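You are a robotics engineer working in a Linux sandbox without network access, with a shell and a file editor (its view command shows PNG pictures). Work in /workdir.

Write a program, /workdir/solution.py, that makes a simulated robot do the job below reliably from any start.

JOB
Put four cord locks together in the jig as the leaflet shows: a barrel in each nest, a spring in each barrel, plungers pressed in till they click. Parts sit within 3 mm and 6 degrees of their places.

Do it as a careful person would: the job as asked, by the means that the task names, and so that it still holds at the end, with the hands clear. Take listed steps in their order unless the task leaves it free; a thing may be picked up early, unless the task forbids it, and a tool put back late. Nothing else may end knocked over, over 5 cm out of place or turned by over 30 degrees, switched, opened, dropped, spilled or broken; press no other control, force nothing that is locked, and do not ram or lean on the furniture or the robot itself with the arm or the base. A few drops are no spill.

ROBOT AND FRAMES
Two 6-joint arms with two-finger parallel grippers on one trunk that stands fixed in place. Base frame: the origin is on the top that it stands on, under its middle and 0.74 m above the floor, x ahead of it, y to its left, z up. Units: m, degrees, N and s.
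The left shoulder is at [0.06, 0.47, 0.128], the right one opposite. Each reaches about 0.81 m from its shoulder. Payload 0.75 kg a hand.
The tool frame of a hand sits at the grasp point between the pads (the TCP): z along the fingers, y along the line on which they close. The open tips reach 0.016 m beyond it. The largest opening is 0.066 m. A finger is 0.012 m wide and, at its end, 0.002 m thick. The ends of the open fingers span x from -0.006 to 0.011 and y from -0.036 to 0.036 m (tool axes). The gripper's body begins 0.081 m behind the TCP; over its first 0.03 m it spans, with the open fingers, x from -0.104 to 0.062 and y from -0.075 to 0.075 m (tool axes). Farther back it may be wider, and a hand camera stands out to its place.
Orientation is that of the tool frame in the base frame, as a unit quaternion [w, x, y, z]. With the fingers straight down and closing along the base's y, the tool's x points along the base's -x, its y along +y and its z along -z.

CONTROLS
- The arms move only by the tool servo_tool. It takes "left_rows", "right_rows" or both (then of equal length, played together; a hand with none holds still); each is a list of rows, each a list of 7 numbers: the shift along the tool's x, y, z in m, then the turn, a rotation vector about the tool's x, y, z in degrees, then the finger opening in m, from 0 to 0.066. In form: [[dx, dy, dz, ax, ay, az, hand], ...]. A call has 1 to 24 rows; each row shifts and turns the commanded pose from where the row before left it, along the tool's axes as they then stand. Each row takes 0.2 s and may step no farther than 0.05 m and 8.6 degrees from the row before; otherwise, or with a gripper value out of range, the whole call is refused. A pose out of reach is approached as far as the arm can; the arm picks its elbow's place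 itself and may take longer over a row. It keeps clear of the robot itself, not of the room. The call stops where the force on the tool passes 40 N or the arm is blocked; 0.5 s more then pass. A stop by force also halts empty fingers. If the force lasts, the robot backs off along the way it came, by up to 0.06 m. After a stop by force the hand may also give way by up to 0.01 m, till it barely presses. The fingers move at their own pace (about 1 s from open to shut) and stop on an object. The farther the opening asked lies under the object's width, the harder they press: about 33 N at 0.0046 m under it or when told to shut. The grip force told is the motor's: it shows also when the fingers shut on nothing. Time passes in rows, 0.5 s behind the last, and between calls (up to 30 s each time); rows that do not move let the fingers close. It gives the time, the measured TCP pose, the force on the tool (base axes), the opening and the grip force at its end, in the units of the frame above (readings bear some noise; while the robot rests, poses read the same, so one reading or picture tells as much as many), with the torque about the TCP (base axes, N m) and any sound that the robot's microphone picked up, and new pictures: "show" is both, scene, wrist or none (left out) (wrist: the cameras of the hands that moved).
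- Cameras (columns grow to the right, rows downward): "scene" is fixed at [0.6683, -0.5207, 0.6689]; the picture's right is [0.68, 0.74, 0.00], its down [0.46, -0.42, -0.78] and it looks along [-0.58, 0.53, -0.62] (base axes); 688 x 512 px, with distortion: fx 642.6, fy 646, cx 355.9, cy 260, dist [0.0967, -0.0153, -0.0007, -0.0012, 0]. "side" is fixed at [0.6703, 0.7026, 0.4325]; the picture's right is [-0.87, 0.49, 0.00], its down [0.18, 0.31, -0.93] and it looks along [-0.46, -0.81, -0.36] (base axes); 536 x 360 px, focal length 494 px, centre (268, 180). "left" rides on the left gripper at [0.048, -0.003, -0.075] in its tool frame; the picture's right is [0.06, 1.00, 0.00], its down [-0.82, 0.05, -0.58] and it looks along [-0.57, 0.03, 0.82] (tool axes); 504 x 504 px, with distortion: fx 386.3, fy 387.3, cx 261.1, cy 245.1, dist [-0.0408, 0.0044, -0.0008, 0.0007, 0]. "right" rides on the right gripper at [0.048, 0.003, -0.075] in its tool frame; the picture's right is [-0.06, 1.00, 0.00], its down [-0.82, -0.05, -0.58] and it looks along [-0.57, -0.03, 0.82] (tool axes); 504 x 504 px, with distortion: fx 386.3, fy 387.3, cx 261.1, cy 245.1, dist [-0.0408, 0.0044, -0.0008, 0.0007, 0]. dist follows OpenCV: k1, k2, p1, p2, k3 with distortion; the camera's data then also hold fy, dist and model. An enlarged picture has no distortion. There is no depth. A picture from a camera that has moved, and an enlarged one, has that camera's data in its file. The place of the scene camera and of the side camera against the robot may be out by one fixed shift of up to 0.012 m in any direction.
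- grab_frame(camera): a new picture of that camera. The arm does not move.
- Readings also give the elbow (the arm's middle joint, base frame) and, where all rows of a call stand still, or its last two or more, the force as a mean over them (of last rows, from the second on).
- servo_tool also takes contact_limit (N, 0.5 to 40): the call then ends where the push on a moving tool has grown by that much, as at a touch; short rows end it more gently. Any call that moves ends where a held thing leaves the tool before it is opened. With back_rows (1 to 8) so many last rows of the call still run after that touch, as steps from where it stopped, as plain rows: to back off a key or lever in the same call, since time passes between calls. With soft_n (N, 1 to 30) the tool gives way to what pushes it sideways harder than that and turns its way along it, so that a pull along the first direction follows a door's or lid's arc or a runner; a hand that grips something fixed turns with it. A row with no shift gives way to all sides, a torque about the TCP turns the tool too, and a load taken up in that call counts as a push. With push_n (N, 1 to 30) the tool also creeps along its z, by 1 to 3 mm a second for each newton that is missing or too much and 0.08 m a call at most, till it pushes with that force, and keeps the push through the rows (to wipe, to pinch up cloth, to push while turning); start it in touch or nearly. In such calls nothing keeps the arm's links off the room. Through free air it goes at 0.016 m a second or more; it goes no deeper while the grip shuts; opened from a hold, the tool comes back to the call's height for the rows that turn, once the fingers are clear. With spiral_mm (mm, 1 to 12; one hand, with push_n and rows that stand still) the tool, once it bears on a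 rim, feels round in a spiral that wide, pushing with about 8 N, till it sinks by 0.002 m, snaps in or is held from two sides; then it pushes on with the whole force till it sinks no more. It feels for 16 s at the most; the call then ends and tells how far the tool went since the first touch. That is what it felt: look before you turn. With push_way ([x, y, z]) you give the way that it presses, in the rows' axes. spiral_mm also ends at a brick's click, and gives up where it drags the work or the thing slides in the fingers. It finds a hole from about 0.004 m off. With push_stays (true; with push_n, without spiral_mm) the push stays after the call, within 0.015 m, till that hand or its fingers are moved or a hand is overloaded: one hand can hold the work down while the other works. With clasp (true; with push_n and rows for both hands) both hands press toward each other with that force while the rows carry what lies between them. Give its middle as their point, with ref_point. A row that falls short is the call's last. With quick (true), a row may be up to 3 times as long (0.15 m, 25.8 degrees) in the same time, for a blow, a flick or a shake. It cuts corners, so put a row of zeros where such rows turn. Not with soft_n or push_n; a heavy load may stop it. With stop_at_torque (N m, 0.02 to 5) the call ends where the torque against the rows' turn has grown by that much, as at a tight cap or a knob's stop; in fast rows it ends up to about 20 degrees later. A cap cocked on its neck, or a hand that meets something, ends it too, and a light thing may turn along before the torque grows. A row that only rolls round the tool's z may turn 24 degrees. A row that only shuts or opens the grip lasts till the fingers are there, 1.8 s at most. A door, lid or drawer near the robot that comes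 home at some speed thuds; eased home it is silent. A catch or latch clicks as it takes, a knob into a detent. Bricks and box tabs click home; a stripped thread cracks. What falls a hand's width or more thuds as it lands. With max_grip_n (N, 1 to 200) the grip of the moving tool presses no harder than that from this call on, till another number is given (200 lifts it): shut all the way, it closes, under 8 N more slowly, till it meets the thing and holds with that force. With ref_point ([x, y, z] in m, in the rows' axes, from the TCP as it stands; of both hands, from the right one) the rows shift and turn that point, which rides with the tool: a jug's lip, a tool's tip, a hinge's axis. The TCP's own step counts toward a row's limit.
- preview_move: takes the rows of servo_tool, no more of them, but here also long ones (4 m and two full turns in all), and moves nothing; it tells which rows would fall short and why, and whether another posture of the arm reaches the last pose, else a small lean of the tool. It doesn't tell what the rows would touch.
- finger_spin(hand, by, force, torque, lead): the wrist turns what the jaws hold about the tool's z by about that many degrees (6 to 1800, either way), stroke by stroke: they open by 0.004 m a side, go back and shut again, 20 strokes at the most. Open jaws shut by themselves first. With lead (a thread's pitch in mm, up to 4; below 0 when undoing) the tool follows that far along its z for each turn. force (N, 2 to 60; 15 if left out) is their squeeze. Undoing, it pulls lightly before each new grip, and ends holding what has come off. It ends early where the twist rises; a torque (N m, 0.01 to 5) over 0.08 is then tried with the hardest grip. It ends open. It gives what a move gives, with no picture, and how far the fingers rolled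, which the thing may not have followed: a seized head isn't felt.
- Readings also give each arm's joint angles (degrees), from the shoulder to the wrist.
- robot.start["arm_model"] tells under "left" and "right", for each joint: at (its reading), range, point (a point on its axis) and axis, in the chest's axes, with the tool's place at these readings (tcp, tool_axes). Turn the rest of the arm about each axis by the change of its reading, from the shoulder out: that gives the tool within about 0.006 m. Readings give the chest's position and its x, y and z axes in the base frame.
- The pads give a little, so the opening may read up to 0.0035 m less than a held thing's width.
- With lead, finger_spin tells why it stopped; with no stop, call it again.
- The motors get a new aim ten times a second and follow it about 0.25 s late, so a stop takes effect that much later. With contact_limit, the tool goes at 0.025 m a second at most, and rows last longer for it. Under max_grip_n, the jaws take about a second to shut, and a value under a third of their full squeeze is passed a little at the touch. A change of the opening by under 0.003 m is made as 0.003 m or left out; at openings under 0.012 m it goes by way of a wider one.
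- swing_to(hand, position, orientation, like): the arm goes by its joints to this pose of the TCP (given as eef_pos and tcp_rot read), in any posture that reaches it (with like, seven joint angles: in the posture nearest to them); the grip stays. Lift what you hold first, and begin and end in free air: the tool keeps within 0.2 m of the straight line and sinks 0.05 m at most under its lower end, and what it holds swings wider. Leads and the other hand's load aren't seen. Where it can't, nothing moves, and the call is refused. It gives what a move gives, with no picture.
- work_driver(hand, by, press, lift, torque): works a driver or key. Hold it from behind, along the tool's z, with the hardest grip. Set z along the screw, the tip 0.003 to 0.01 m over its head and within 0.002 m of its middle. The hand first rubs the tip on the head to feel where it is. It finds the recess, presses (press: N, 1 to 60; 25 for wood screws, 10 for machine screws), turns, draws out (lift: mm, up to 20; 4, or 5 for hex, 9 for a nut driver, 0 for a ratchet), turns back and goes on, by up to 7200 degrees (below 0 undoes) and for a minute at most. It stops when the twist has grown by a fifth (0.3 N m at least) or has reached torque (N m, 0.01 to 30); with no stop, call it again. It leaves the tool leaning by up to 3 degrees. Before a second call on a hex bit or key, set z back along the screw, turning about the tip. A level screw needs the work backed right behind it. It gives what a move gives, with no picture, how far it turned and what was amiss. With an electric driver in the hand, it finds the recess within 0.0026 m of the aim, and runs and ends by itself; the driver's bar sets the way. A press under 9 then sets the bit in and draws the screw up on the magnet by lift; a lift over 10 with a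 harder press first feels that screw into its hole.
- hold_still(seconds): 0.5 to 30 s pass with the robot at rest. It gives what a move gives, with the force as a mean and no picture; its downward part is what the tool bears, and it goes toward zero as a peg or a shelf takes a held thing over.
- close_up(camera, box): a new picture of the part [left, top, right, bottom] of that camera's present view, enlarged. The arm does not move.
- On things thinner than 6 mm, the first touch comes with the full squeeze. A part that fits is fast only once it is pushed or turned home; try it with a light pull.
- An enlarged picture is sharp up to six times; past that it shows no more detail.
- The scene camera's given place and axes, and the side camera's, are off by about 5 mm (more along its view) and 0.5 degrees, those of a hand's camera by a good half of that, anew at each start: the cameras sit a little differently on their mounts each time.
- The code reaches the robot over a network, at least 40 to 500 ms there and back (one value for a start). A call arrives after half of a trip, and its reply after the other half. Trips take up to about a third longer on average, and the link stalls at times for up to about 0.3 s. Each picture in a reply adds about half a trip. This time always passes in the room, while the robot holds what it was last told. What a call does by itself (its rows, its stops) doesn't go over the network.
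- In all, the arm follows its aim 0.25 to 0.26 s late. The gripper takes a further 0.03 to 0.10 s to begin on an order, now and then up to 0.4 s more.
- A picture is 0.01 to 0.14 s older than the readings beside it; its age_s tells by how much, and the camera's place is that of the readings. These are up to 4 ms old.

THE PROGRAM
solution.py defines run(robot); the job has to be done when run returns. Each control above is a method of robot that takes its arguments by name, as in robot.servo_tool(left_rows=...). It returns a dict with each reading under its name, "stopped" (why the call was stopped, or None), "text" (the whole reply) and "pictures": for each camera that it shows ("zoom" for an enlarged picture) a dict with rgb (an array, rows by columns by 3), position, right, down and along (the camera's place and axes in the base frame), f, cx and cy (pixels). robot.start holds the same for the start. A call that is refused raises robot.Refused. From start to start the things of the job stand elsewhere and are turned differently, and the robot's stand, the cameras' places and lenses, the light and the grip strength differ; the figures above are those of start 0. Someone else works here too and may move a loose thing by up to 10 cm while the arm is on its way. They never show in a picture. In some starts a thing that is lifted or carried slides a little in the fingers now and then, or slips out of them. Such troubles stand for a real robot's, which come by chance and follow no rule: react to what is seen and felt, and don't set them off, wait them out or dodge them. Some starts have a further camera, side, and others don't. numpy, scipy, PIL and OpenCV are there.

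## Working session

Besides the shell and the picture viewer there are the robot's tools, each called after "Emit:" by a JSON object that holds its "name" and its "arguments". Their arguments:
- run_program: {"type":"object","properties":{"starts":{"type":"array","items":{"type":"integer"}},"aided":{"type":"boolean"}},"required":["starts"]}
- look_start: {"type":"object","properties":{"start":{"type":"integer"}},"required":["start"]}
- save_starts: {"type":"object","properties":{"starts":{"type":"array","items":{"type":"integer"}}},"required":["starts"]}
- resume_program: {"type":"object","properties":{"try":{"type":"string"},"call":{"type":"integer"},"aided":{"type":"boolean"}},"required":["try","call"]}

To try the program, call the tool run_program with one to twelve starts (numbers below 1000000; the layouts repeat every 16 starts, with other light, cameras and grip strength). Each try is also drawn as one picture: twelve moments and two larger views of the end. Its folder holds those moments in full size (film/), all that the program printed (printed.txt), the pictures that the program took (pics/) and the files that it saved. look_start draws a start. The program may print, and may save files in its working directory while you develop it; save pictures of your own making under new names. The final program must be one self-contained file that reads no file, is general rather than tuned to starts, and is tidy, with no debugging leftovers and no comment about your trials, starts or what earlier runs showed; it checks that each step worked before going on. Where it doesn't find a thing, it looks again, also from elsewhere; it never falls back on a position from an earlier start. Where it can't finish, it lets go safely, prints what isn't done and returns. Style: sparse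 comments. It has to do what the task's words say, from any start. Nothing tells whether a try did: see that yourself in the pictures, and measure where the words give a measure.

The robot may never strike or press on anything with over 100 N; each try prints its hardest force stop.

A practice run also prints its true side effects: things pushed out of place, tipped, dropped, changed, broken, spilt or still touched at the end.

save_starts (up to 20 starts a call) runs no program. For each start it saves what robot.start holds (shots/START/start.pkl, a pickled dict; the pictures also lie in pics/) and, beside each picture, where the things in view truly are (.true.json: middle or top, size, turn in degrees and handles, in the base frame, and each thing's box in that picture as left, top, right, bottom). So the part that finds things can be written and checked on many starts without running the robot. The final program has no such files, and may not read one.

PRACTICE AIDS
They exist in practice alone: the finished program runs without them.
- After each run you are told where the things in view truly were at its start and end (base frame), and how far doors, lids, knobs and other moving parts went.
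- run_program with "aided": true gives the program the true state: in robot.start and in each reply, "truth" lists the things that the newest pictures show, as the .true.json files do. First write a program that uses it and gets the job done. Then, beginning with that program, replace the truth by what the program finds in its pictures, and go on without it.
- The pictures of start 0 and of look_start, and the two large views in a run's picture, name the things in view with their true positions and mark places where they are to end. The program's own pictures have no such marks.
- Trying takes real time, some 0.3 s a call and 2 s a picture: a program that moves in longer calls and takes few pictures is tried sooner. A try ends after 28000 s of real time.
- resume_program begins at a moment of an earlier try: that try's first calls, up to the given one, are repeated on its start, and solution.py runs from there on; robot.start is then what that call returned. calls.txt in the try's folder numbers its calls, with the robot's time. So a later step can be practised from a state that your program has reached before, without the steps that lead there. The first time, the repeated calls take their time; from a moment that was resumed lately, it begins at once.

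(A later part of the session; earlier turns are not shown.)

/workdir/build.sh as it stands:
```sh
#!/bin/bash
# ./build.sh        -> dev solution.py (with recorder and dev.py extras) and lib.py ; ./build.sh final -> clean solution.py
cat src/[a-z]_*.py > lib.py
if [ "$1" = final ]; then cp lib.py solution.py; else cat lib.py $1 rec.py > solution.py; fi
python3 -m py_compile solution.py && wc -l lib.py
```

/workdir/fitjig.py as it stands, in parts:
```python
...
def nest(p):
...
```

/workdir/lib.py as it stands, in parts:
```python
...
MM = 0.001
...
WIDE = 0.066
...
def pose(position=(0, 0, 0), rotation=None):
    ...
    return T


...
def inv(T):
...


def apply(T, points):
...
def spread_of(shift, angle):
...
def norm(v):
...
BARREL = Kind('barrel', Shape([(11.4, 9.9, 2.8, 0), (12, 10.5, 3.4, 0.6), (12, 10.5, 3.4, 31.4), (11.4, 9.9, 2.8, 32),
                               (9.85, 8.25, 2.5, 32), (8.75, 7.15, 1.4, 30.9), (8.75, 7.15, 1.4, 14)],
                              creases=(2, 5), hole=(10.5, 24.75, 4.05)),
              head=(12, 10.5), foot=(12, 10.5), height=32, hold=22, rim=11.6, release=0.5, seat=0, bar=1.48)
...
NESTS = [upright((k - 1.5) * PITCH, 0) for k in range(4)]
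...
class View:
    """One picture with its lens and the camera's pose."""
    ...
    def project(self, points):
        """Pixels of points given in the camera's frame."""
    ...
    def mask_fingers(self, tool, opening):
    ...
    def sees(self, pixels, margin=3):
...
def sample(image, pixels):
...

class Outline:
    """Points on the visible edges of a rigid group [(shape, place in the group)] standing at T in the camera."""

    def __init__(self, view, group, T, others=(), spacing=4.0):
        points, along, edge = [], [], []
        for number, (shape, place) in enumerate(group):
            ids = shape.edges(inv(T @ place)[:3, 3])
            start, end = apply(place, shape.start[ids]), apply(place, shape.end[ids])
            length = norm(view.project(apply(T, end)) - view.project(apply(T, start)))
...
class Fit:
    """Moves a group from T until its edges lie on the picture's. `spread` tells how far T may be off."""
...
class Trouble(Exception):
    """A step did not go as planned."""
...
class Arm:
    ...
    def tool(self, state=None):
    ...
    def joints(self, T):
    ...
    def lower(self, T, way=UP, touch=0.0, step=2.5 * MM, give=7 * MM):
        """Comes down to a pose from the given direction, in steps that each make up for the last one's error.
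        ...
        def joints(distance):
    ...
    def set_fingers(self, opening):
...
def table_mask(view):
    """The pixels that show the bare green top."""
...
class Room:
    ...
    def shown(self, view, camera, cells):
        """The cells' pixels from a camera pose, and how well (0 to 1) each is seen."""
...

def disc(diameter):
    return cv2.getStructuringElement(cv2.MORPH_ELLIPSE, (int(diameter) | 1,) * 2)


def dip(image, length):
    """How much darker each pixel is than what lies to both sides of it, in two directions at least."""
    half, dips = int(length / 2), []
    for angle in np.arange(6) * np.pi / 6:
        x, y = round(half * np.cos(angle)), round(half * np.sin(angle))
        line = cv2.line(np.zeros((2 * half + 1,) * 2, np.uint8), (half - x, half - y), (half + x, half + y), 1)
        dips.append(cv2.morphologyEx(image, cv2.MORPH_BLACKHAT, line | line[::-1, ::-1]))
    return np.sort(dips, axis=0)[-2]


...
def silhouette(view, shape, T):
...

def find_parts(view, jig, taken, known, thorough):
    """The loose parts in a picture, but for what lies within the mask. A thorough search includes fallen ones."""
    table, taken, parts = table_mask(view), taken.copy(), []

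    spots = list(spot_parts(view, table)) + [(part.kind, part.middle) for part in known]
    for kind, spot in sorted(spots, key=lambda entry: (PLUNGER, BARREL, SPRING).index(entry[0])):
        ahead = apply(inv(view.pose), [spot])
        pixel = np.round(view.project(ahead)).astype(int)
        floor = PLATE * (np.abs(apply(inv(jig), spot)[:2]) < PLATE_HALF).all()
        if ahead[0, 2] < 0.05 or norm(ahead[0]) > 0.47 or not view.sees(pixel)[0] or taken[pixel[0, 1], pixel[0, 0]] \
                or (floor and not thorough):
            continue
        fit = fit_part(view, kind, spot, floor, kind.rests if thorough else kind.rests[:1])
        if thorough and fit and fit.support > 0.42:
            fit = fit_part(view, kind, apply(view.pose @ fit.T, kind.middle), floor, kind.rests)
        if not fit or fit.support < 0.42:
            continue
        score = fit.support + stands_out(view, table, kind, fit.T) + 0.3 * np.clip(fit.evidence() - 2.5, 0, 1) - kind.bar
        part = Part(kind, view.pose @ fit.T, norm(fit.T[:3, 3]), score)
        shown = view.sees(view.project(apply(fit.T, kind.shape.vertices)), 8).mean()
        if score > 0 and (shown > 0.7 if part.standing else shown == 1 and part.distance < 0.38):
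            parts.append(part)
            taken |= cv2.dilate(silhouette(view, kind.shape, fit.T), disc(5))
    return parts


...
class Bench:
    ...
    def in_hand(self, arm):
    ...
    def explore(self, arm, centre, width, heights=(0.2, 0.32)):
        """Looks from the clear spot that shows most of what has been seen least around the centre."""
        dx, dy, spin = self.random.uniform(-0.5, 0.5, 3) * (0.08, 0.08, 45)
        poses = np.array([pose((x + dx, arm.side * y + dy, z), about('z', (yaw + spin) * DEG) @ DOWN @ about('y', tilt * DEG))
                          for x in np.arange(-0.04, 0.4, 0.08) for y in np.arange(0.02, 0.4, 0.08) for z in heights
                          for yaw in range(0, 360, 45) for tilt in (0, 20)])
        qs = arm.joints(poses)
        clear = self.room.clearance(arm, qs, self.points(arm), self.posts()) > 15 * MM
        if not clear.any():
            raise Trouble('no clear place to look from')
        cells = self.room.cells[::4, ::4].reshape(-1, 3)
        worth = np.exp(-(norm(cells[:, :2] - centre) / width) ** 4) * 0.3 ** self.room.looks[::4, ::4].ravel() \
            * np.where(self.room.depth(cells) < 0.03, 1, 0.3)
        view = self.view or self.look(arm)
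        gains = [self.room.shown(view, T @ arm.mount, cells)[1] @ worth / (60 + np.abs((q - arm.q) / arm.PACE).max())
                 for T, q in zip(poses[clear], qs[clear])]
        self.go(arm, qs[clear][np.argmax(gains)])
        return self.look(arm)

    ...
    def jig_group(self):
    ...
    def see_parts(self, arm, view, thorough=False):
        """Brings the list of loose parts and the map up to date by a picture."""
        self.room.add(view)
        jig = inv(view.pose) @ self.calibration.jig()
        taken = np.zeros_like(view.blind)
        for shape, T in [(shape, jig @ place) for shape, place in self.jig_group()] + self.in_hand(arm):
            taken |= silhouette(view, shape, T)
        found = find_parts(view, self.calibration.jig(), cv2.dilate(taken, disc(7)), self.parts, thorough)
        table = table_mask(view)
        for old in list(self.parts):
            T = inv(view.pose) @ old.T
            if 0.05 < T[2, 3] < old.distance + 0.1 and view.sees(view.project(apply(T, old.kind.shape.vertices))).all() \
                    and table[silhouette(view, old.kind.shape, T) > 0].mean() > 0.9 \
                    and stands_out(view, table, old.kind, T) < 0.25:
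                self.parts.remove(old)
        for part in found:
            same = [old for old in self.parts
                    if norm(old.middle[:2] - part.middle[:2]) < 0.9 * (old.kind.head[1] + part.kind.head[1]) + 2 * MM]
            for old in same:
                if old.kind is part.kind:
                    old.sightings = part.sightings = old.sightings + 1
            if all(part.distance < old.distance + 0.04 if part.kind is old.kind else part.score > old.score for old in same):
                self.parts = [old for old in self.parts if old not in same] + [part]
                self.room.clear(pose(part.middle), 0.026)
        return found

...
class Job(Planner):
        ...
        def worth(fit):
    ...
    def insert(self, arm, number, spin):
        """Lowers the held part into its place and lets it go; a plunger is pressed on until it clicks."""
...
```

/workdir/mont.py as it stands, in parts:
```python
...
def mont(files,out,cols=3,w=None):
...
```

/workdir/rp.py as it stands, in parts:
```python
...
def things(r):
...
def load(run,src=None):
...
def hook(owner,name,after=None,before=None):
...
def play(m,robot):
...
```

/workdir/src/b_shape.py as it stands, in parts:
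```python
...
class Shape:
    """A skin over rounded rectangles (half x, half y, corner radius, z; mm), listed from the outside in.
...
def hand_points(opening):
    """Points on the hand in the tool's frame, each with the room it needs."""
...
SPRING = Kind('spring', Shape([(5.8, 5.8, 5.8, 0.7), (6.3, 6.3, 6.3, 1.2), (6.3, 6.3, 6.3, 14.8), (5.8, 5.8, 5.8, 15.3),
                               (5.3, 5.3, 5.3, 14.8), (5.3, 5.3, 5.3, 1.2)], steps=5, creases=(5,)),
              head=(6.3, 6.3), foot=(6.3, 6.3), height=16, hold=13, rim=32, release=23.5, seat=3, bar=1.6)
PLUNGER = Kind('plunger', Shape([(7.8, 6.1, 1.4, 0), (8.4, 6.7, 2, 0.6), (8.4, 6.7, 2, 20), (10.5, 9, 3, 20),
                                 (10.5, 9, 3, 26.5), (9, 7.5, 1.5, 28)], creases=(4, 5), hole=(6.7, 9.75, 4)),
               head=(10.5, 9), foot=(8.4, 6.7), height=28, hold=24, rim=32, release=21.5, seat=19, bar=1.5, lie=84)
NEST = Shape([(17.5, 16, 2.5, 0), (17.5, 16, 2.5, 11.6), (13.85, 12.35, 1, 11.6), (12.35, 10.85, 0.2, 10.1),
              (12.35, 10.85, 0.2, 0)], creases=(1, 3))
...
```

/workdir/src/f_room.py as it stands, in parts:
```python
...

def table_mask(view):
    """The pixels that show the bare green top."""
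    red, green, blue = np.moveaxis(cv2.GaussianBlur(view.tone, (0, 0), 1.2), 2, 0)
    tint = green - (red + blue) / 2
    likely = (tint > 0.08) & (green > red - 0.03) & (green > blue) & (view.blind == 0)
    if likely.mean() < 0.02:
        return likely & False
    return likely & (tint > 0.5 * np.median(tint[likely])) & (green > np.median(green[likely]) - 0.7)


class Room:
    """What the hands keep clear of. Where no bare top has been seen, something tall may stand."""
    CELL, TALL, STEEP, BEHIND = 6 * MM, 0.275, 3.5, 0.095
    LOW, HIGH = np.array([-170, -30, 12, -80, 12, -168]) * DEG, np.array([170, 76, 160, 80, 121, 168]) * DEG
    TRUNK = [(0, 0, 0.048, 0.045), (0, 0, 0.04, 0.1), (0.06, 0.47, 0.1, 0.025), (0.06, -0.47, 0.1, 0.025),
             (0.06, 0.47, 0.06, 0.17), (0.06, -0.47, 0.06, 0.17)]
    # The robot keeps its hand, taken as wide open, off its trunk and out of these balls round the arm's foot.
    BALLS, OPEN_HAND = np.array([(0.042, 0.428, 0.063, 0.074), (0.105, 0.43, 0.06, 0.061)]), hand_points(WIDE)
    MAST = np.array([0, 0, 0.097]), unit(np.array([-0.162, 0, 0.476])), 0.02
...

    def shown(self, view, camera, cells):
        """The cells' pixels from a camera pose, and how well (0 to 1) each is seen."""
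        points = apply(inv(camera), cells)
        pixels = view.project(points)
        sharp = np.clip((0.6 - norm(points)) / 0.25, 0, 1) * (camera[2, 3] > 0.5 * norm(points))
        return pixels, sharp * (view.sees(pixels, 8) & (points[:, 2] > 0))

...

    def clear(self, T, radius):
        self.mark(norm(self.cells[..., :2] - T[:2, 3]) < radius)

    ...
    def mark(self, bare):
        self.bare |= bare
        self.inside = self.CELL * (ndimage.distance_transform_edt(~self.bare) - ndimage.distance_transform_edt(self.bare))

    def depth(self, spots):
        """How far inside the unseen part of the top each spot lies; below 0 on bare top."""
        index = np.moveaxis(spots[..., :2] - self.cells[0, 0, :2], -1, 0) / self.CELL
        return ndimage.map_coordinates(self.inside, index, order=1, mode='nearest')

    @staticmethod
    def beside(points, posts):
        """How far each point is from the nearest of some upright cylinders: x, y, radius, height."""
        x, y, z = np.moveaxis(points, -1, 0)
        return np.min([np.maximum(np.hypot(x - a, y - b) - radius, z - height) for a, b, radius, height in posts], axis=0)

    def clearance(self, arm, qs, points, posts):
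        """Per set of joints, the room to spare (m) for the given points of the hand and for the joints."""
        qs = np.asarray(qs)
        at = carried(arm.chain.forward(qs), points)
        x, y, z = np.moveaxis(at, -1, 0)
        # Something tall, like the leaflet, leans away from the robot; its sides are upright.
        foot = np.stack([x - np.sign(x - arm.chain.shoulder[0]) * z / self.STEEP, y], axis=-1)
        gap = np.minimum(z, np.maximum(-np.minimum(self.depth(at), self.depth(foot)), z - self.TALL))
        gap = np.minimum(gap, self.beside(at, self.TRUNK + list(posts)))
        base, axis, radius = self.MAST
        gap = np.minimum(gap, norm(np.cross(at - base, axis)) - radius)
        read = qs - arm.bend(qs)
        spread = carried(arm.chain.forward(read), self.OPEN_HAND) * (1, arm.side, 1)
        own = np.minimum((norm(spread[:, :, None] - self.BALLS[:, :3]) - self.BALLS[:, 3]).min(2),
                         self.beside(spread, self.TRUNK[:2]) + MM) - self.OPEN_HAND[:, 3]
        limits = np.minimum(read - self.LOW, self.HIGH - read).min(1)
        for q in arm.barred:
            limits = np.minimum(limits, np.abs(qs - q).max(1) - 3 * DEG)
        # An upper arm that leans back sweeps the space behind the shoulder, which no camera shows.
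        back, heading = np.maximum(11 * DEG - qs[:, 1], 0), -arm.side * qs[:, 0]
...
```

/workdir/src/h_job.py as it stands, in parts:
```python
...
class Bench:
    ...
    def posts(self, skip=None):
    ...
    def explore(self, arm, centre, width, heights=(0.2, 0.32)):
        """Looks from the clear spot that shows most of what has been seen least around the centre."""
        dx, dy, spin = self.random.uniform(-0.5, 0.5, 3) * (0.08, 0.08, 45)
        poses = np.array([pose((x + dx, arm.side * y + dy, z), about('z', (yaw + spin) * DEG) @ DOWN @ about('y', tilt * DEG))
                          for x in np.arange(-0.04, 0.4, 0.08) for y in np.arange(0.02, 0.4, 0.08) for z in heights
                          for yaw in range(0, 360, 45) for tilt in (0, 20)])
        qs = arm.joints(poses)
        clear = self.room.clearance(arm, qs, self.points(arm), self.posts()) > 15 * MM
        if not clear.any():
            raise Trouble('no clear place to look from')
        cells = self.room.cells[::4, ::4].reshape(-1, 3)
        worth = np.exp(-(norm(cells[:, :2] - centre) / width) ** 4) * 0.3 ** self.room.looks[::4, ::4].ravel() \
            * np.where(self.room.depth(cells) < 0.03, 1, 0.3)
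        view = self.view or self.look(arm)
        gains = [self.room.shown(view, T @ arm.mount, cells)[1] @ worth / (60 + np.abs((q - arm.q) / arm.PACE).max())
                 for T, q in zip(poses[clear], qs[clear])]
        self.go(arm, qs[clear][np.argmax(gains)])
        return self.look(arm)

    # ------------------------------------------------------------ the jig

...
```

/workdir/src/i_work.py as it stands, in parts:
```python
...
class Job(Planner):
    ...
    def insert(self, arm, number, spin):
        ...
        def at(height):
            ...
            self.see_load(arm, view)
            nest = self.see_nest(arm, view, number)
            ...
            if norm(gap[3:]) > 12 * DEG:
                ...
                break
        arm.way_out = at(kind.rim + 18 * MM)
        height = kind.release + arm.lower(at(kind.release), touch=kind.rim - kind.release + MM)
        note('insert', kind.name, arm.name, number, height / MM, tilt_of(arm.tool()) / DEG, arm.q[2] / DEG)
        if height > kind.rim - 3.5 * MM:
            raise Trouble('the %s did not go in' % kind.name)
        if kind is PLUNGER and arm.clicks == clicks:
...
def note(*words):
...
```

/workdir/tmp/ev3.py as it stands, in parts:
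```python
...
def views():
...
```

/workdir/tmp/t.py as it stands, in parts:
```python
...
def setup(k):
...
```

```bash
cd /workdir && cat > tmp/collect2.py <<'E'
from rp import *
import sys,os
os.makedirs('tmp/vs2',exist_ok=True)
for run in sys.argv[1:]:
    m,robot=load(run); m.note=lambda *a:None
    robot.log=robot.log[:520] if run=='016_start12' else robot.log
    D=[]; G={}; S=[]
    def add(r,s,view,sure=True):
        if not sure: return
        pixels, sharp = s.shown(view, view.pose, s.cells.reshape(-1, 3))
        pixels, sharp = pixels.reshape(*s.bare.shape, 2), sharp.reshape(s.bare.shape)
        G['g']=G.get('g',False)|m.ndimage.binary_opening((m.sample(m.table_mask(view).astype(np.float32), pixels) > 0.9) & (sharp > 0))
    def bef(s,arm,view,*a,**k):
        jig=m.inv(view.pose)@s.calibration.jig(); taken=np.zeros_like(view.blind)
        for shape,T in [(shape,jig@place) for shape,place in s.jig_group()]+s.in_hand(arm): taken|=m.silhouette(view,shape,T)
        D.append(dict(run=run,n=robot.n,pic=robot.log[robot.n][2]['pictures'][arm.name],final=view.pose.copy(),blind=np.packbits(view.blind),taken=np.packbits(cv2.dilate(taken,m.disc(7))),
                      truth=things(robot.last),known=[(p.kind.name,p.T.copy(),p.distance) for p in s.parts],jig=s.calibration.jig(),green=G['g'].copy(),bare=s.room.bare.copy()))
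    def sj(r,s,arm,view):
        S.append(dict(run=run,n=robot.n,pic=robot.log[robot.n][2]['pictures'][arm.name],final=view.pose.copy(),blind=np.packbits(view.blind),T=None if r is None else r.T.copy(),
                      filled=[[k.name for k in f] for f in s.filled],truth=things(robot.last),load=arm.load and (arm.load.name,m.inv(arm.mount)@arm.hold),by=sys._getframe(2).f_code.co_name,jig=s.calibration.jig()))
    hook(m.Bench,'see_parts',before=bef); hook(m.Room,'add',after=add); hook(m.Bench,'see_jig',after=sj)
    try: play(m,robot)
    except Exception as e: print('ERR',e)
    print(run,len(D),len(S),robot.n,len(robot.log),flush=True); pickle.dump((D,S),open(f'tmp/vs2/{run}.pkl','wb'))
E
(OMP_NUM_THREADS=1 nohup ./py tmp/collect2.py 016_start12 016_start18 016_start7 016_start13 016_start15 > tmp/c2a.txt 2>&1 &); (OMP_NUM_THREADS=1 nohup ./py tmp/collect2.py 016_start6 016_start20 016_start3 016_start10 016_start30 > tmp/c2b.txt 2>&1 &) ; cp -r src src_v016
cat > tmp/g1.py <<'E'
from rp import *
import lib as m
ims=[]
for n in (28,37,211,362):
    pic,P,blind=pickle.load(open('tmp/hunt_%d.pkl'%n,'rb')); v=m.View(pic); v.pose=P; v.blind=blind
    r,g,b=np.moveaxis(cv2.GaussianBlur(v.tone,(0,0),1.2),2,0); tint=g-(r+b)/2
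    t=m.table_mask(v); im=v.rgb[...,::-1].copy()
    a=cv2.applyColorMap(np.clip(tint*800,0,255).astype(np.uint8),cv2.COLORMAP_JET)
    im2=im.copy(); im2[t]=(255,0,255)
    print(n,np.median(tint[t]),np.median(g[t]))
    ims.append(cv2.resize(np.vstack([im,a,im2]),None,fx=0.7,fy=0.7))
cv2.imwrite('tmp/o.png',np.hstack(ims))
E
./py tmp/g1.py
```

```text
28 0.12442541 5.305486
37 0.18864632 5.1812744
211 0.19826269 5.030151
362 0.21090078 5.0777197
```

View /workdir/tmp/o.png

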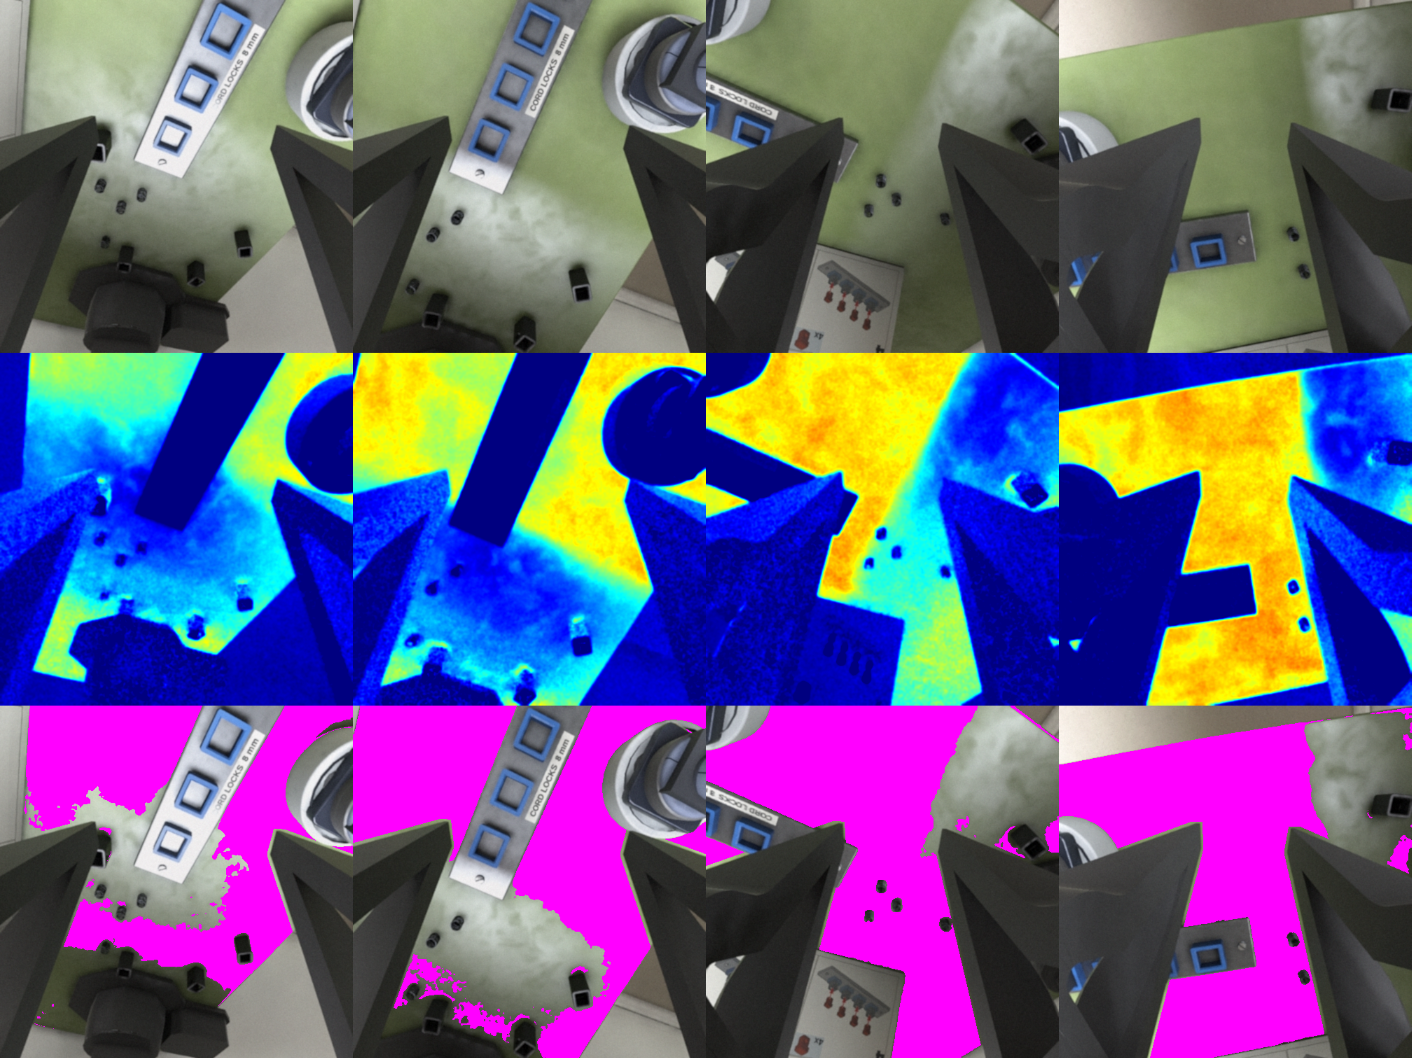

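```bash
cd /workdir && cat > tmp/g2.py <<'E'
from rp import *
import lib as m
from scipy import ndimage
sys.path.insert(0,'tmp'); import ev3
def grown(view,faint=0.015,lim=0.025):
    tone=cv2.GaussianBlur(view.tone,(0,0),1.2); red,green,blue=np.moveaxis(tone,2,0); tint=green-(red+blue)/2
    sure=m.table_mask(view)
    slope=m.norm(np.concatenate(np.gradient(tone,axis=(0,1)),axis=2))
    ok=(slope<lim*1.73)&(tint>faint)&(green>red-0.03)&(green>blue-0.01)&(view.blind==0)
    ok=cv2.morphologyEx(ok.astype(np.uint8),cv2.MORPH_OPEN,m.disc(7))
    n,lab=cv2.connectedComponents(ok,connectivity=4)
    share=np.bincount(lab[sure],minlength=n)/np.maximum(np.bincount(lab.ravel(),minlength=n),1); share[0]=0
    return sure,sure|(share>0.15)[lab]
if __name__=='__main__':
    V=[]
    for n in (28,37,211,362):
        pic,P,blind=pickle.load(open('tmp/hunt_%d.pkl'%n,'rb')); v=m.View(pic); v.pose=P; v.blind=blind; V.append((9,v))
    for d in ev3.views()[::2]:
        v,_=ev3.mk(d); a,b=grown(v); V.append(((b&~a).mean(),v))
    V.sort(key=lambda x:-x[0]); ims=[]
    for s,v in V[:30]:
        a,b=grown(v); im=v.rgb[...,::-1].copy(); im[b&~a]=(im[b&~a]*0.6+np.array((100,0,100))).astype(np.uint8); ims.append(im)
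    mont(ims,'tmp/o.png',6,260)
E
OMP_NUM_THREADS=1 ./py tmp/g2.py
```

```text
(no output)
```

View /workdir/tmp/o.png

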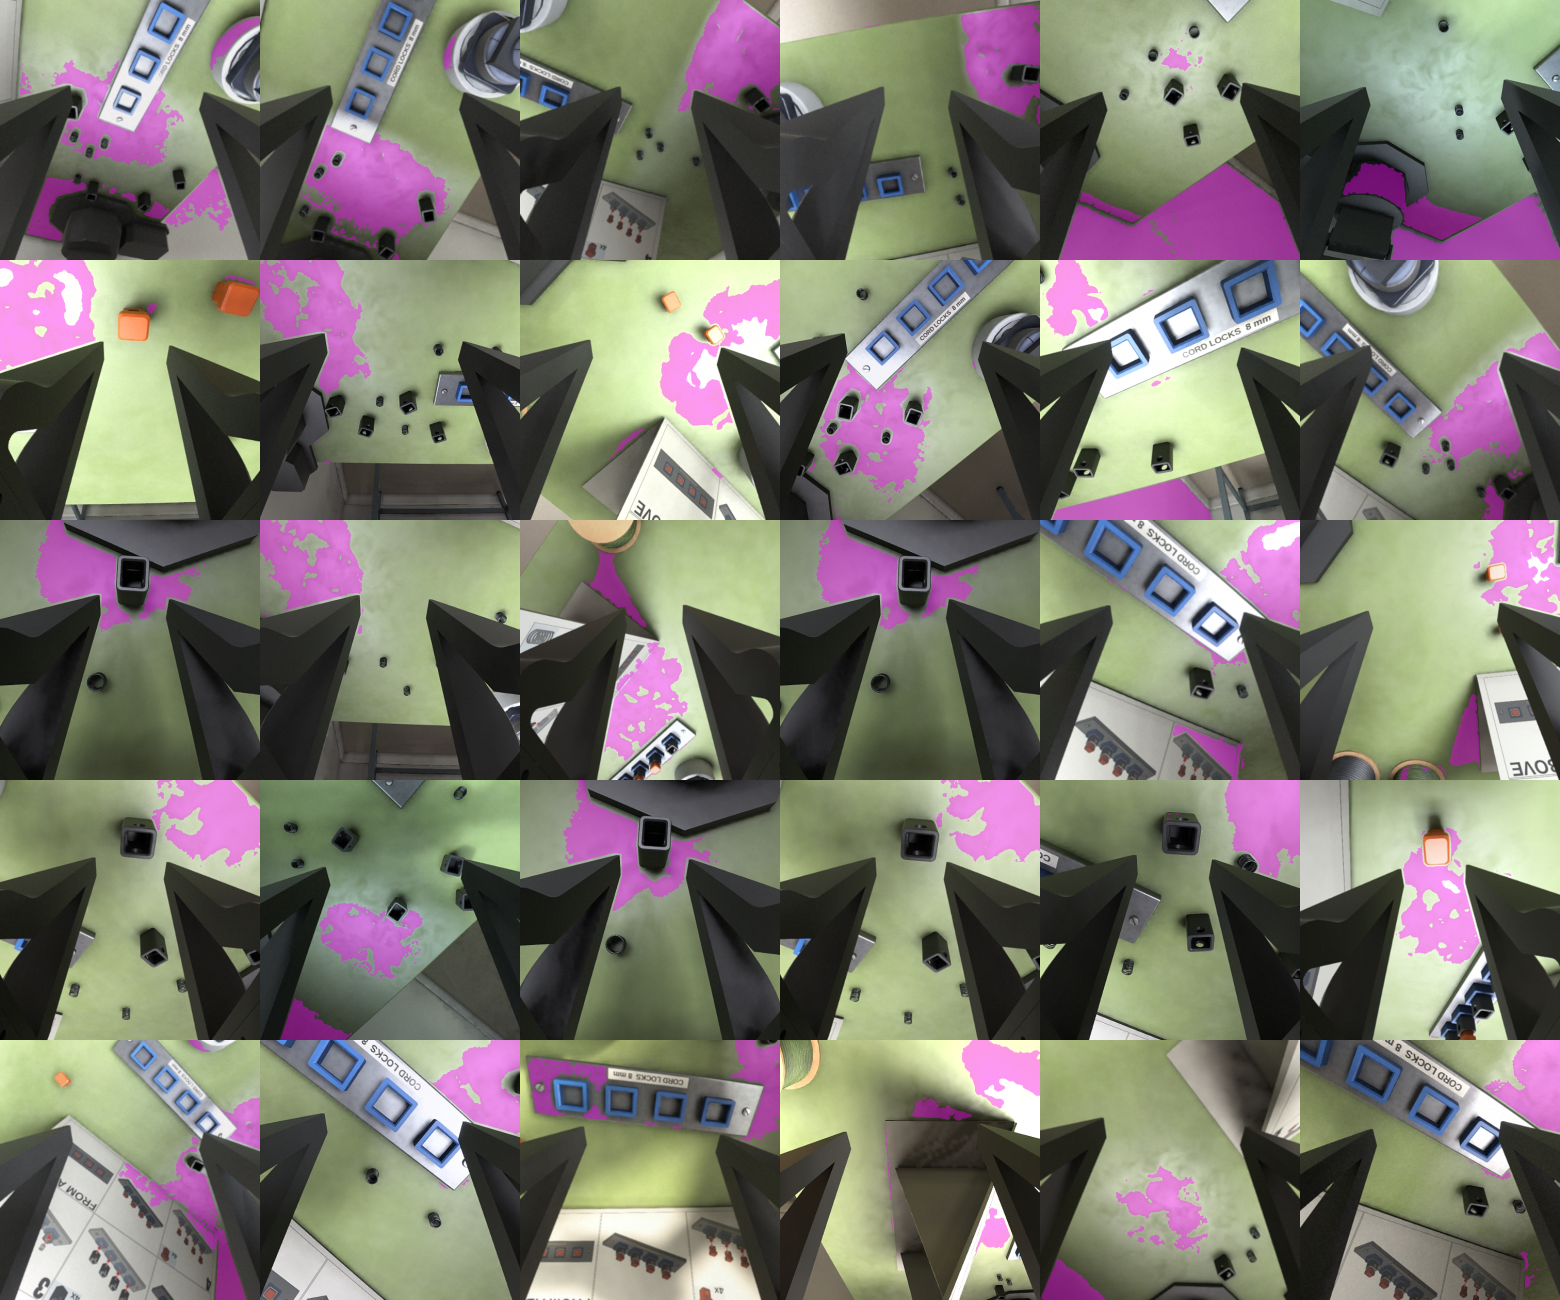

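```bash
cd /workdir && python3 - <<'E'
import re
p='src/f_room.py'; s=open(p).read()
old=s[s.index('def table_mask'):s.index('class Room')]
new='''def table_masks(view):
    """The pixels that surely show the bare green top, and those that do so with its glare and deep shade."""
    tone = cv2.GaussianBlur(view.tone, (0, 0), 1.2)
    red, green, blue = np.moveaxis(tone, 2, 0)
    tint, greenish = green - (red + blue) / 2, (green > red - 0.03) & (green >= blue) & (view.blind == 0)
    likely = greenish & (tint > 0.08)
    if likely.mean() < 0.02:
        return likely & False, likely & False
    sure = likely & (tint > 0.5 * np.median(tint[likely])) & (green > np.median(green[likely]) - 0.7)
    smooth = greenish & ((tint > 0.015) | (view.rgb[..., 1] > 245)) \\
        & (norm(np.concatenate(np.gradient(tone, axis=(0, 1)), axis=2)) < 0.043)
    count, patches = cv2.connectedComponents(cv2.morphologyEx(smooth.astype(np.uint8), cv2.MORPH_OPEN, disc(7)))
    joined = np.bincount(patches[sure], minlength=count) > 0.15 * np.bincount(patches.ravel(), minlength=count)
    return sure, sure | (joined[patches] & (patches > 0))


'''
s=s.replace(old,new)
old=s[s.index('    def shown('):s.index('    def clear(')]
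new='''    @staticmethod
    def shown(view, camera, cells):
        """How well (0 to 1) a part on each cell is seen from a camera pose."""
        points = apply(inv(camera), cells + BARREL.middle)
        around = points + np.array([(1, 0, 0), (-1, 0, 0), (0, 1, 0), (0, -1, 0)])[:, None] * 0.02
        whole = view.sees(view.project(around.reshape(-1, 3))).reshape(4, -1).all(0) & (points[:, 2] > 0)
        return np.clip((0.56 - norm(points)) / 0.26, 0, 1) ** 1.5 * (camera[2, 3] > 0.5 * norm(points)) * whole

    def add(self, view, sure=True):
        cells, shape = self.cells.reshape(-1, 3), self.bare.shape
        self.looks += self.shown(view, view.pose, cells).reshape(shape)
        points = apply(inv(view.pose), cells)
        pixels = view.project(points)
        seen = view.sees(pixels, 8) & (points[:, 2] > 0) & (norm(points) < min(0.6, 2 * view.pose[2, 3]))
        green = sample(table_masks(view)[0].astype(np.float32), pixels.reshape(*shape, 2)) > 0.9
        self.mark(ndimage.binary_opening(green & seen.reshape(shape) & bool(sure)))

'''
s=s.replace(old,new); open(p,'w').write(s)

p='src/g_parts.py'; s=open(p).read()
d=s[s.index('def disc('):s.index('def dip(')]
s=s.replace(d,'')
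s=s.replace('''def find_parts(view, jig, taken, known, thorough):''','''def find_parts(view, table, jig, taken, known, thorough):''')
s=s.replace('''    table, taken, parts = table_mask(view), taken.copy(), []

''','''    taken, parts = taken.copy(), []
''')
open(p,'w').write(s)
p='src/c_view.py'; s=open(p).read()
s=s.replace('class Outline:',d+'class Outline:'); open(p,'w').write(s)

p='src/h_job.py'; s=open(p).read()
s=s.replace('''        found = find_parts(view, self.calibration.jig(), cv2.dilate(taken, disc(7)), self.parts, thorough)
        table = table_mask(view)
''','''        table = table_masks(view)[1]
        found = find_parts(view, table, self.calibration.jig(), cv2.dilate(taken, disc(7)), self.parts, thorough)
''')
s=s.replace("for yaw in range(0, 360, 45) for tilt in (0, 20)])","for yaw in range(0, 360, 45) for tilt in (-20, 0, 20)])")
s=s.replace('''        gains = [self.room.shown(view, T @ arm.mount, cells)[1] @ worth / (60 + np.abs((q - arm.q) / arm.PACE).max())
''','''        cells, worth = cells[worth > 0.01 * worth.max()], worth[worth > 0.01 * worth.max()]
        gains = [self.room.shown(view, T @ arm.mount, cells) @ worth / (60 + np.abs((q - arm.q) / arm.PACE).max())
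''')
open(p,'w').write(s)
E
./build.sh; cat > tmp/cov.py <<'E'
"""offline coverage of surveys/hunts"""
from rp import *
import lib as m
sys.path.insert(0,'tmp'); import t
from multiprocessing import Pool
def one(k):
    job=t.setup(k); parts=job.parts; job.parts=[]; seen=np.zeros((len(parts),16)); t0=time.time()
    job.room.mark(job.room.bare)
    for arm in job.arms:
        v=m.View(job.robot.start['pictures'][arm.name]); v.mask_fingers(m.inv(arm.mount),0.066); job.view=v
        def go(a,q): a.read=q
        def look(a): v.pose=a.tool()@a.mount; return v
        job.go=go; job.look=look; job.room.looks[:]=0
        for n in range(16):
            if n==4: v.mask_fingers(m.inv(arm.mount),0.036)
            if n>=4: job.room.looks*=DECAY
            view=job.explore(arm,(0.13,0.2*arm.side),0.24+(0.05*(n%4) if n>=4 else 0))
            job.room.looks+=job.room.shown(view,view.pose,job.room.cells.reshape(-1,3)).reshape(job.room.bare.shape)
            for j,p in enumerate(parts):
                T=m.inv(view.pose)@p.T
                seen[j,n]+=T[2,3]>0 and m.norm(T[:3,3])<0.4 and view.sees(view.project(m.apply(T,p.kind.shape.vertices)),8).all()
    return k,seen[:,:4].sum(1).astype(int),seen[:,4:].sum(1).astype(int),(time.time()-t0)/32
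if __name__=='__main__':
    DECAY=float(sys.argv[1])
    for r in Pool(2).map(one,[0,1,2,3,4,12]): print(*r)
E
OMP_NUM_THREADS=1 ./py tmp/cov.py 0.9; cat tmp/c2a.txt tmp/c2b.txt
```

```text
1589 lib.py
0 [2 1 3 2 4 3 2 3 2 2 2 2] [3 3 3 7 1 3 4 2 3 3 2 3] 0.9753593876957893
1 [1 2 2 1 1 3 2 2 1 1 2] [1 1 7 2 4 2 4 4 4 3 5] 1.09142404794693
2 [2 2 1 1 2 3 3 2 0 2 3 2] [1 3 5 7 2 3 1 2 3 3 3 3] 0.8779438883066177
3 [1 3 2 2 3 1 2 1 1 3 2 1] [2 0 3 7 1 3 2 3 2 1 3 3] 0.9031277224421501
4 [2 2 1 3 1 3 2 1 2 2 2] [1 2 3 2 1 2 5 8 3 5 2] 0.9006289169192314
12 [1 3 0 3 1 2 3 3 1 2 1 2] [2 3 4 1 3 3 3 3 4 2 3 2] 0.8491580933332443
```

```bash
cd /workdir && sed -i 's/if n==4: v.mask_fingers(m.inv(arm.mount),0.036)/pass/' tmp/cov.py && OMP_NUM_THREADS=1 ./py tmp/cov.py 0.9; cat tmp/c2a.txt tmp/c2b.txt
```

```text
0 [2 1 3 2 4 3 2 3 2 2 2 2] [2 5 2 5 3 6 5 4 6 4 4 4] 0.8629282936453819
1 [1 2 2 1 1 3 2 2 1 1 2] [2 3 8 3 2 2 4 3 6 5 4] 0.9257808327674866
2 [2 2 1 1 2 3 3 2 0 2 3 2] [2 4 6 8 4 5 4 5 4 6 5 5] 0.8341554030776024
3 [1 3 2 2 3 1 2 1 1 3 2 1] [2 6 5 6 5 4 2 5 5 2 3 3] 0.8443410247564316
4 [2 2 1 3 1 3 2 1 2 2 2] [2 4 5 3 2 2 8 9 6 5 4] 0.8801064193248749
12 [1 3 0 3 1 2 3 3 1 2 1 2] [2 3 3 3 4 4 4 3 4 4 7 3] 0.8283172324299812
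END log ends
016_start12 51 65 520 520
All four cord locks are put together.
016_start6 37 76 797 798
```

```bash
cd /workdir; cat > tmp/lds.py <<'E'
import glob,re,numpy as np
for f in sorted(glob.glob('runs/01[4-9]*/notes.txt')+glob.glob('runs/0[2-9]*/notes.txt')):
    prev=''
    for l in open(f):
        if l.startswith('   load'):
            v=[float(x) for x in re.findall(r'-?\d+\.?\d*(?:e-?\d+)?',l)]
            if np.linalg.norm(v[2:5])>2.6 or abs(v[6])>4.5: print(f[5:-10],prev[:40].strip(),'|',l.strip())
        if not l.startswith('   lower'): prev=l
E
python3 tmp/lds.py; cat tmp/c2a.txt tmp/c2b.txt
```

```text
014_start2 grip spring left 0.0113 0.0126 8.2254 [- | load 0.5113 0.6996 [ 0.06  0.08 -2.77  0.17 -0.65 -0.03]
015_start0 grip spring left 0.011 0.0126 16.1661 [- | load 0.6328 0.849 [ 0.09  0.2   0.54 -0.06 -6.31  0.01]
015_start0 grip spring right 0.011 0.0126 0.4944 [ | load 0.6152 0.8321 [ 1.02 -0.14  0.22  0.53 -9.68 -0.  ]
015_start2 grip spring left 0.0111 0.0126 8.004 [ 0 | load 0.6213 0.8004 [-1.94  0.13  2.64 -0.17  0.33  0.02]
015_start5 grip barrel left 0.02 0.021 16.0183 [-0. | load 0.6517 0.7172 [-1.12  0.07  3.02  0.27  0.91 -0.15]
015_start5 grip spring left 0.0113 0.0126 0.1719 [- | load 0.5933 0.7034 [ 0.7   0.04 -2.7   0.01  0.07  0.  ]
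016_start15 grip spring right 0.0115 0.0126 15.8426 | load 0.6213 0.7782 [-0.07  0.1   0.62  0.22 -6.19  0.  ]
016_start18 grip spring left 0.0114 0.0126 23.8783 [ | load 0.609 0.7938 [-0.02  0.06  1.06 -0.09 -6.51 -0.01]
016_start30 grip barrel right 0.0231 0.024 0.357 [ 1 | load 0.7155 0.7155 [-0.59 -0.16  2.96 -0.21 -0.02 -0.02]
016_start6 TROUBLE the plunger did not go in | load 0.4352 0.7152 [ 0.06  0.02 -0.94 -0.   -6.04  0.28]
END log ends
016_start12 51 65 520 520
All four cord locks are put together.
016_start6 37 76 797 798
All four cord locks are put together.
016_start20 26 47 644 645
```

```bash
cd /workdir && python3 - <<'E'
p='src/b_shape.py'; s=open(p).read()
s=s.replace("height=16, hold=13, rim=32","height=16, hold=13.5, rim=32")
s=s.replace("NEST = Shape(","KINDS = BARREL, SPRING, PLUNGER\nNEST = Shape(")
open(p,'w').write(s)

p='src/h_job.py'; s=open(p).read()
s=s.replace('''        qs = arm.joints(poses)
        clear = self.room.clearance(arm, qs, self.points(arm), self.posts()) > 15 * MM
''','''        qs = arm.joints(poses)
        clear = self.room.clearance(arm, qs, np.r_[self.points(arm), self.room.OPEN_HAND], self.posts()) > 15 * MM
''')
s=s.replace('''        view = self.view or self.look(arm)
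        cells, worth = cells[worth > 0.01 * worth.max()], worth[worth > 0.01 * worth.max()]
''','''        cells, worth = cells[worth > 0.01 * worth.max()], worth[worth > 0.01 * worth.max()]
        view = self.view or self.look(arm)
        view.mask_fingers(inv(arm.mount), arm.opening if arm.load else WIDE)
''')
s=s.replace('''        self.go(arm, qs[clear][np.argmax(gains)])
''','''        self.go(arm, qs[clear][np.argmax(gains)])
        if not arm.load and arm.grip < WIDE:
            arm.set_fingers(WIDE)
''')
open(p,'w').write(s)

p='src/i_work.py'; s=open(p).read()
s=s.replace('''        arm.way_out = at(kind.rim + 18 * MM)
        height = kind.release + arm.lower(at(kind.release), touch=kind.rim - kind.release + MM)
''','''        # The fingertips must stay above the rim, or they would jam in it as they open.
        tips = apply(at(0), hand_points(arm.width)[:, :3])[:, 2].min() - nest[2, 3]
        release = max(kind.release, kind.rim + 2.5 * MM - tips)
        if release > kind.rim - 3.5 * MM:
            self.misses = np.inf
            raise Trouble('the %s sits too deep in the hand' % kind.name)
        arm.way_out = at(kind.rim + 18 * MM)
        height = release + arm.lower(at(release), touch=kind.rim - release + MM)
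''')
s=s.replace("if height > kind.rim - 3.5 * MM:\n            raise Trouble('the %s did not go in'","if height > max(kind.rim - 3.5 * MM, release + MM):\n            raise Trouble('the %s did not go in'")
s=s.replace("note('insert', kind.name, arm.name, number, height / MM,","note('insert', kind.name, arm.name, number, height / MM, release / MM, (height + tips - kind.rim) / MM,")
open(p,'w').write(s)
E
sleep 420; cat tmp/c2a.txt tmp/c2b.txt
```

```text
END log ends
016_start12 51 65 520 520
All four cord locks are put together.
016_start18 50 78 809 810
All four cord locks are put together.
016_start7 22 45 614 615
All four cord locks are put together.
016_start13 22 46 585 586
All four cord locks are put together.
016_start15 20 45 598 599
All four cord locks are put together.
016_start6 37 76 797 798
All four cord locks are put together.
016_start20 26 47 644 645
All four cord locks are put together.
016_start3 20 44 580 581
All four cord locks are put together.
016_start10 22 44 603 604
All four cord locks are put together.
016_start30 23 46 622 623
```

```bash
cd /workdir && ./build.sh && cat > tmp/pres.py <<'E'
from rp import *
import lib as m, collections
from multiprocessing import Pool
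K={k.name:k for k in m.KINDS}
def mk(d):
    v=m.View(dict(d['pic'],rgb=cv2.imdecode(d['pic']['rgb'],1))); v.blind=np.unpackbits(d['blind']).reshape(504,504); v.pose=d['final']; return v
def one(f):
    out=[]
    for d in pickle.load(open(f,'rb'))[1]:
        if d['T'] is None or d['load']: continue
        v=mk(d)
        for n in range(4):
            if d['run']=='016_start6' and n==3 and d['n']>262: continue
            at=d['T']@m.NESTS[n]; have=d['filled'][n]; dist=m.norm(at[:3,3])
            if dist>0.27: continue
            for j,k in enumerate(m.KINDS):
                if len(have) not in (j,j+1): continue
                around=[(m.NEST,at)]+([(m.BARREL.shape,at)] if j else [])
                fit=m.Fit(v,[(k.shape,np.eye(4))],at@m.pose(m.UP*k.seat),m.spread_of(1,1),around)
                out.append((k.name,len(have)>j,fit.support,fit.count,dist,d['run'],d['n'],n,d['by']))
    return out
if __name__=='__main__':
    R=sum(Pool(2).map(one,sorted(glob.glob('tmp/vs2/*.pkl'))),[]); pickle.dump(R,open('tmp/pres.pkl','wb'))
    for k in K:
        for pres in (1,0):
            for lo,hi in ((12,25),(25,60),(60,999)):
                s=[r[2] for r in R if r[0]==k and r[1]==pres and lo<=r[3]<hi]
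                if s: print(k,pres,(lo,hi),len(s),np.percentile(s,[0,5,25,50,75,95,100]))
E
OMP_NUM_THREADS=1 ./py tmp/pres.py
```

```text
1599 lib.py
barrel 1 (12, 25) 2 [0.71 0.71 0.72 0.73 0.74 0.75 0.75]
barrel 1 (25, 60) 3 [0.58 0.58 0.6  0.61 0.69 0.75 0.76]
barrel 1 (60, 999) 91 [0.55 0.67 0.74 0.78 0.85 0.89 0.91]
barrel 0 (12, 25) 2 [0.34 0.34 0.35 0.37 0.39 0.4  0.41]
barrel 0 (25, 60) 3 [0.26 0.26 0.27 0.29 0.32 0.34 0.35]
barrel 0 (60, 999) 178 [0.11 0.19 0.25 0.3  0.33 0.39 0.5 ]
spring 1 (12, 25) 32 [0.52 0.61 0.71 0.8  0.86 0.9  0.92]
spring 1 (25, 60) 43 [0.49 0.58 0.67 0.77 0.82 0.9  0.91]
spring 0 (12, 25) 47 [0.18 0.28 0.39 0.44 0.52 0.58 0.67]
spring 0 (25, 60) 35 [0.24 0.32 0.39 0.45 0.5  0.56 0.59]
plunger 1 (12, 25) 1 [0.77 0.77 0.77 0.77 0.77 0.77 0.77]
plunger 1 (25, 60) 3 [0.6  0.61 0.67 0.73 0.79 0.84 0.86]
plunger 1 (60, 999) 76 [0.5  0.57 0.65 0.7  0.75 0.79 0.84]
plunger 0 (12, 25) 1 [0.49 0.49 0.49 0.49 0.49 0.49 0.49]
plunger 0 (25, 60) 1 [0.47 0.47 0.47 0.47 0.47 0.47 0.47]
plunger 0 (60, 999) 76 [0.19 0.22 0.29 0.35 0.41 0.47 0.6 ]
```

```bash
cd /workdir && cat > tmp/pres2.py <<'E'
from rp import *
import lib as m
sys.path.insert(0,'tmp'); import pres
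R=pickle.load(open('tmp/pres.pkl','rb')); S={}
for f in glob.glob('tmp/vs2/*.pkl'):
    for d in pickle.load(open(f,'rb'))[1]: S[d['run'],d['n']]=d
ims=[]
A=[r for r in R if r[0]=='spring' and r[1] and r[3]>=25]; B=[r for r in R if r[0]=='spring' and not r[1] and r[3]>=25]
for r in sorted(A,key=lambda r:r[2])[::2][:20]+sorted(B,key=lambda r:-r[2])[:20]:
    d=S[r[5],r[6]]; v=pres.mk(d); at=d['T']@m.NESTS[r[7]]; c=v.project(m.apply(at,[(0,0,0.03)]))[0]; h=int(v.f[0]*0.016/at[2,3]*1.2)
    im=cv2.getRectSubPix(v.rgb[...,::-1].copy(),(2*h,2*h),tuple(c.tolist())); im=cv2.resize((255*(im/255.)**0.55).astype(np.uint8),(190,190),interpolation=cv2.INTER_CUBIC)
    cv2.putText(im,'%d %.2f n%d %.2f'%(r[1],r[2],r[3],r[4]),(2,14),0,0.5,(0,255,255)); ims.append(im)
mont(ims,'tmp/o.png',8,190)
E
./py tmp/pres2.py
```

```text
(no output)
```

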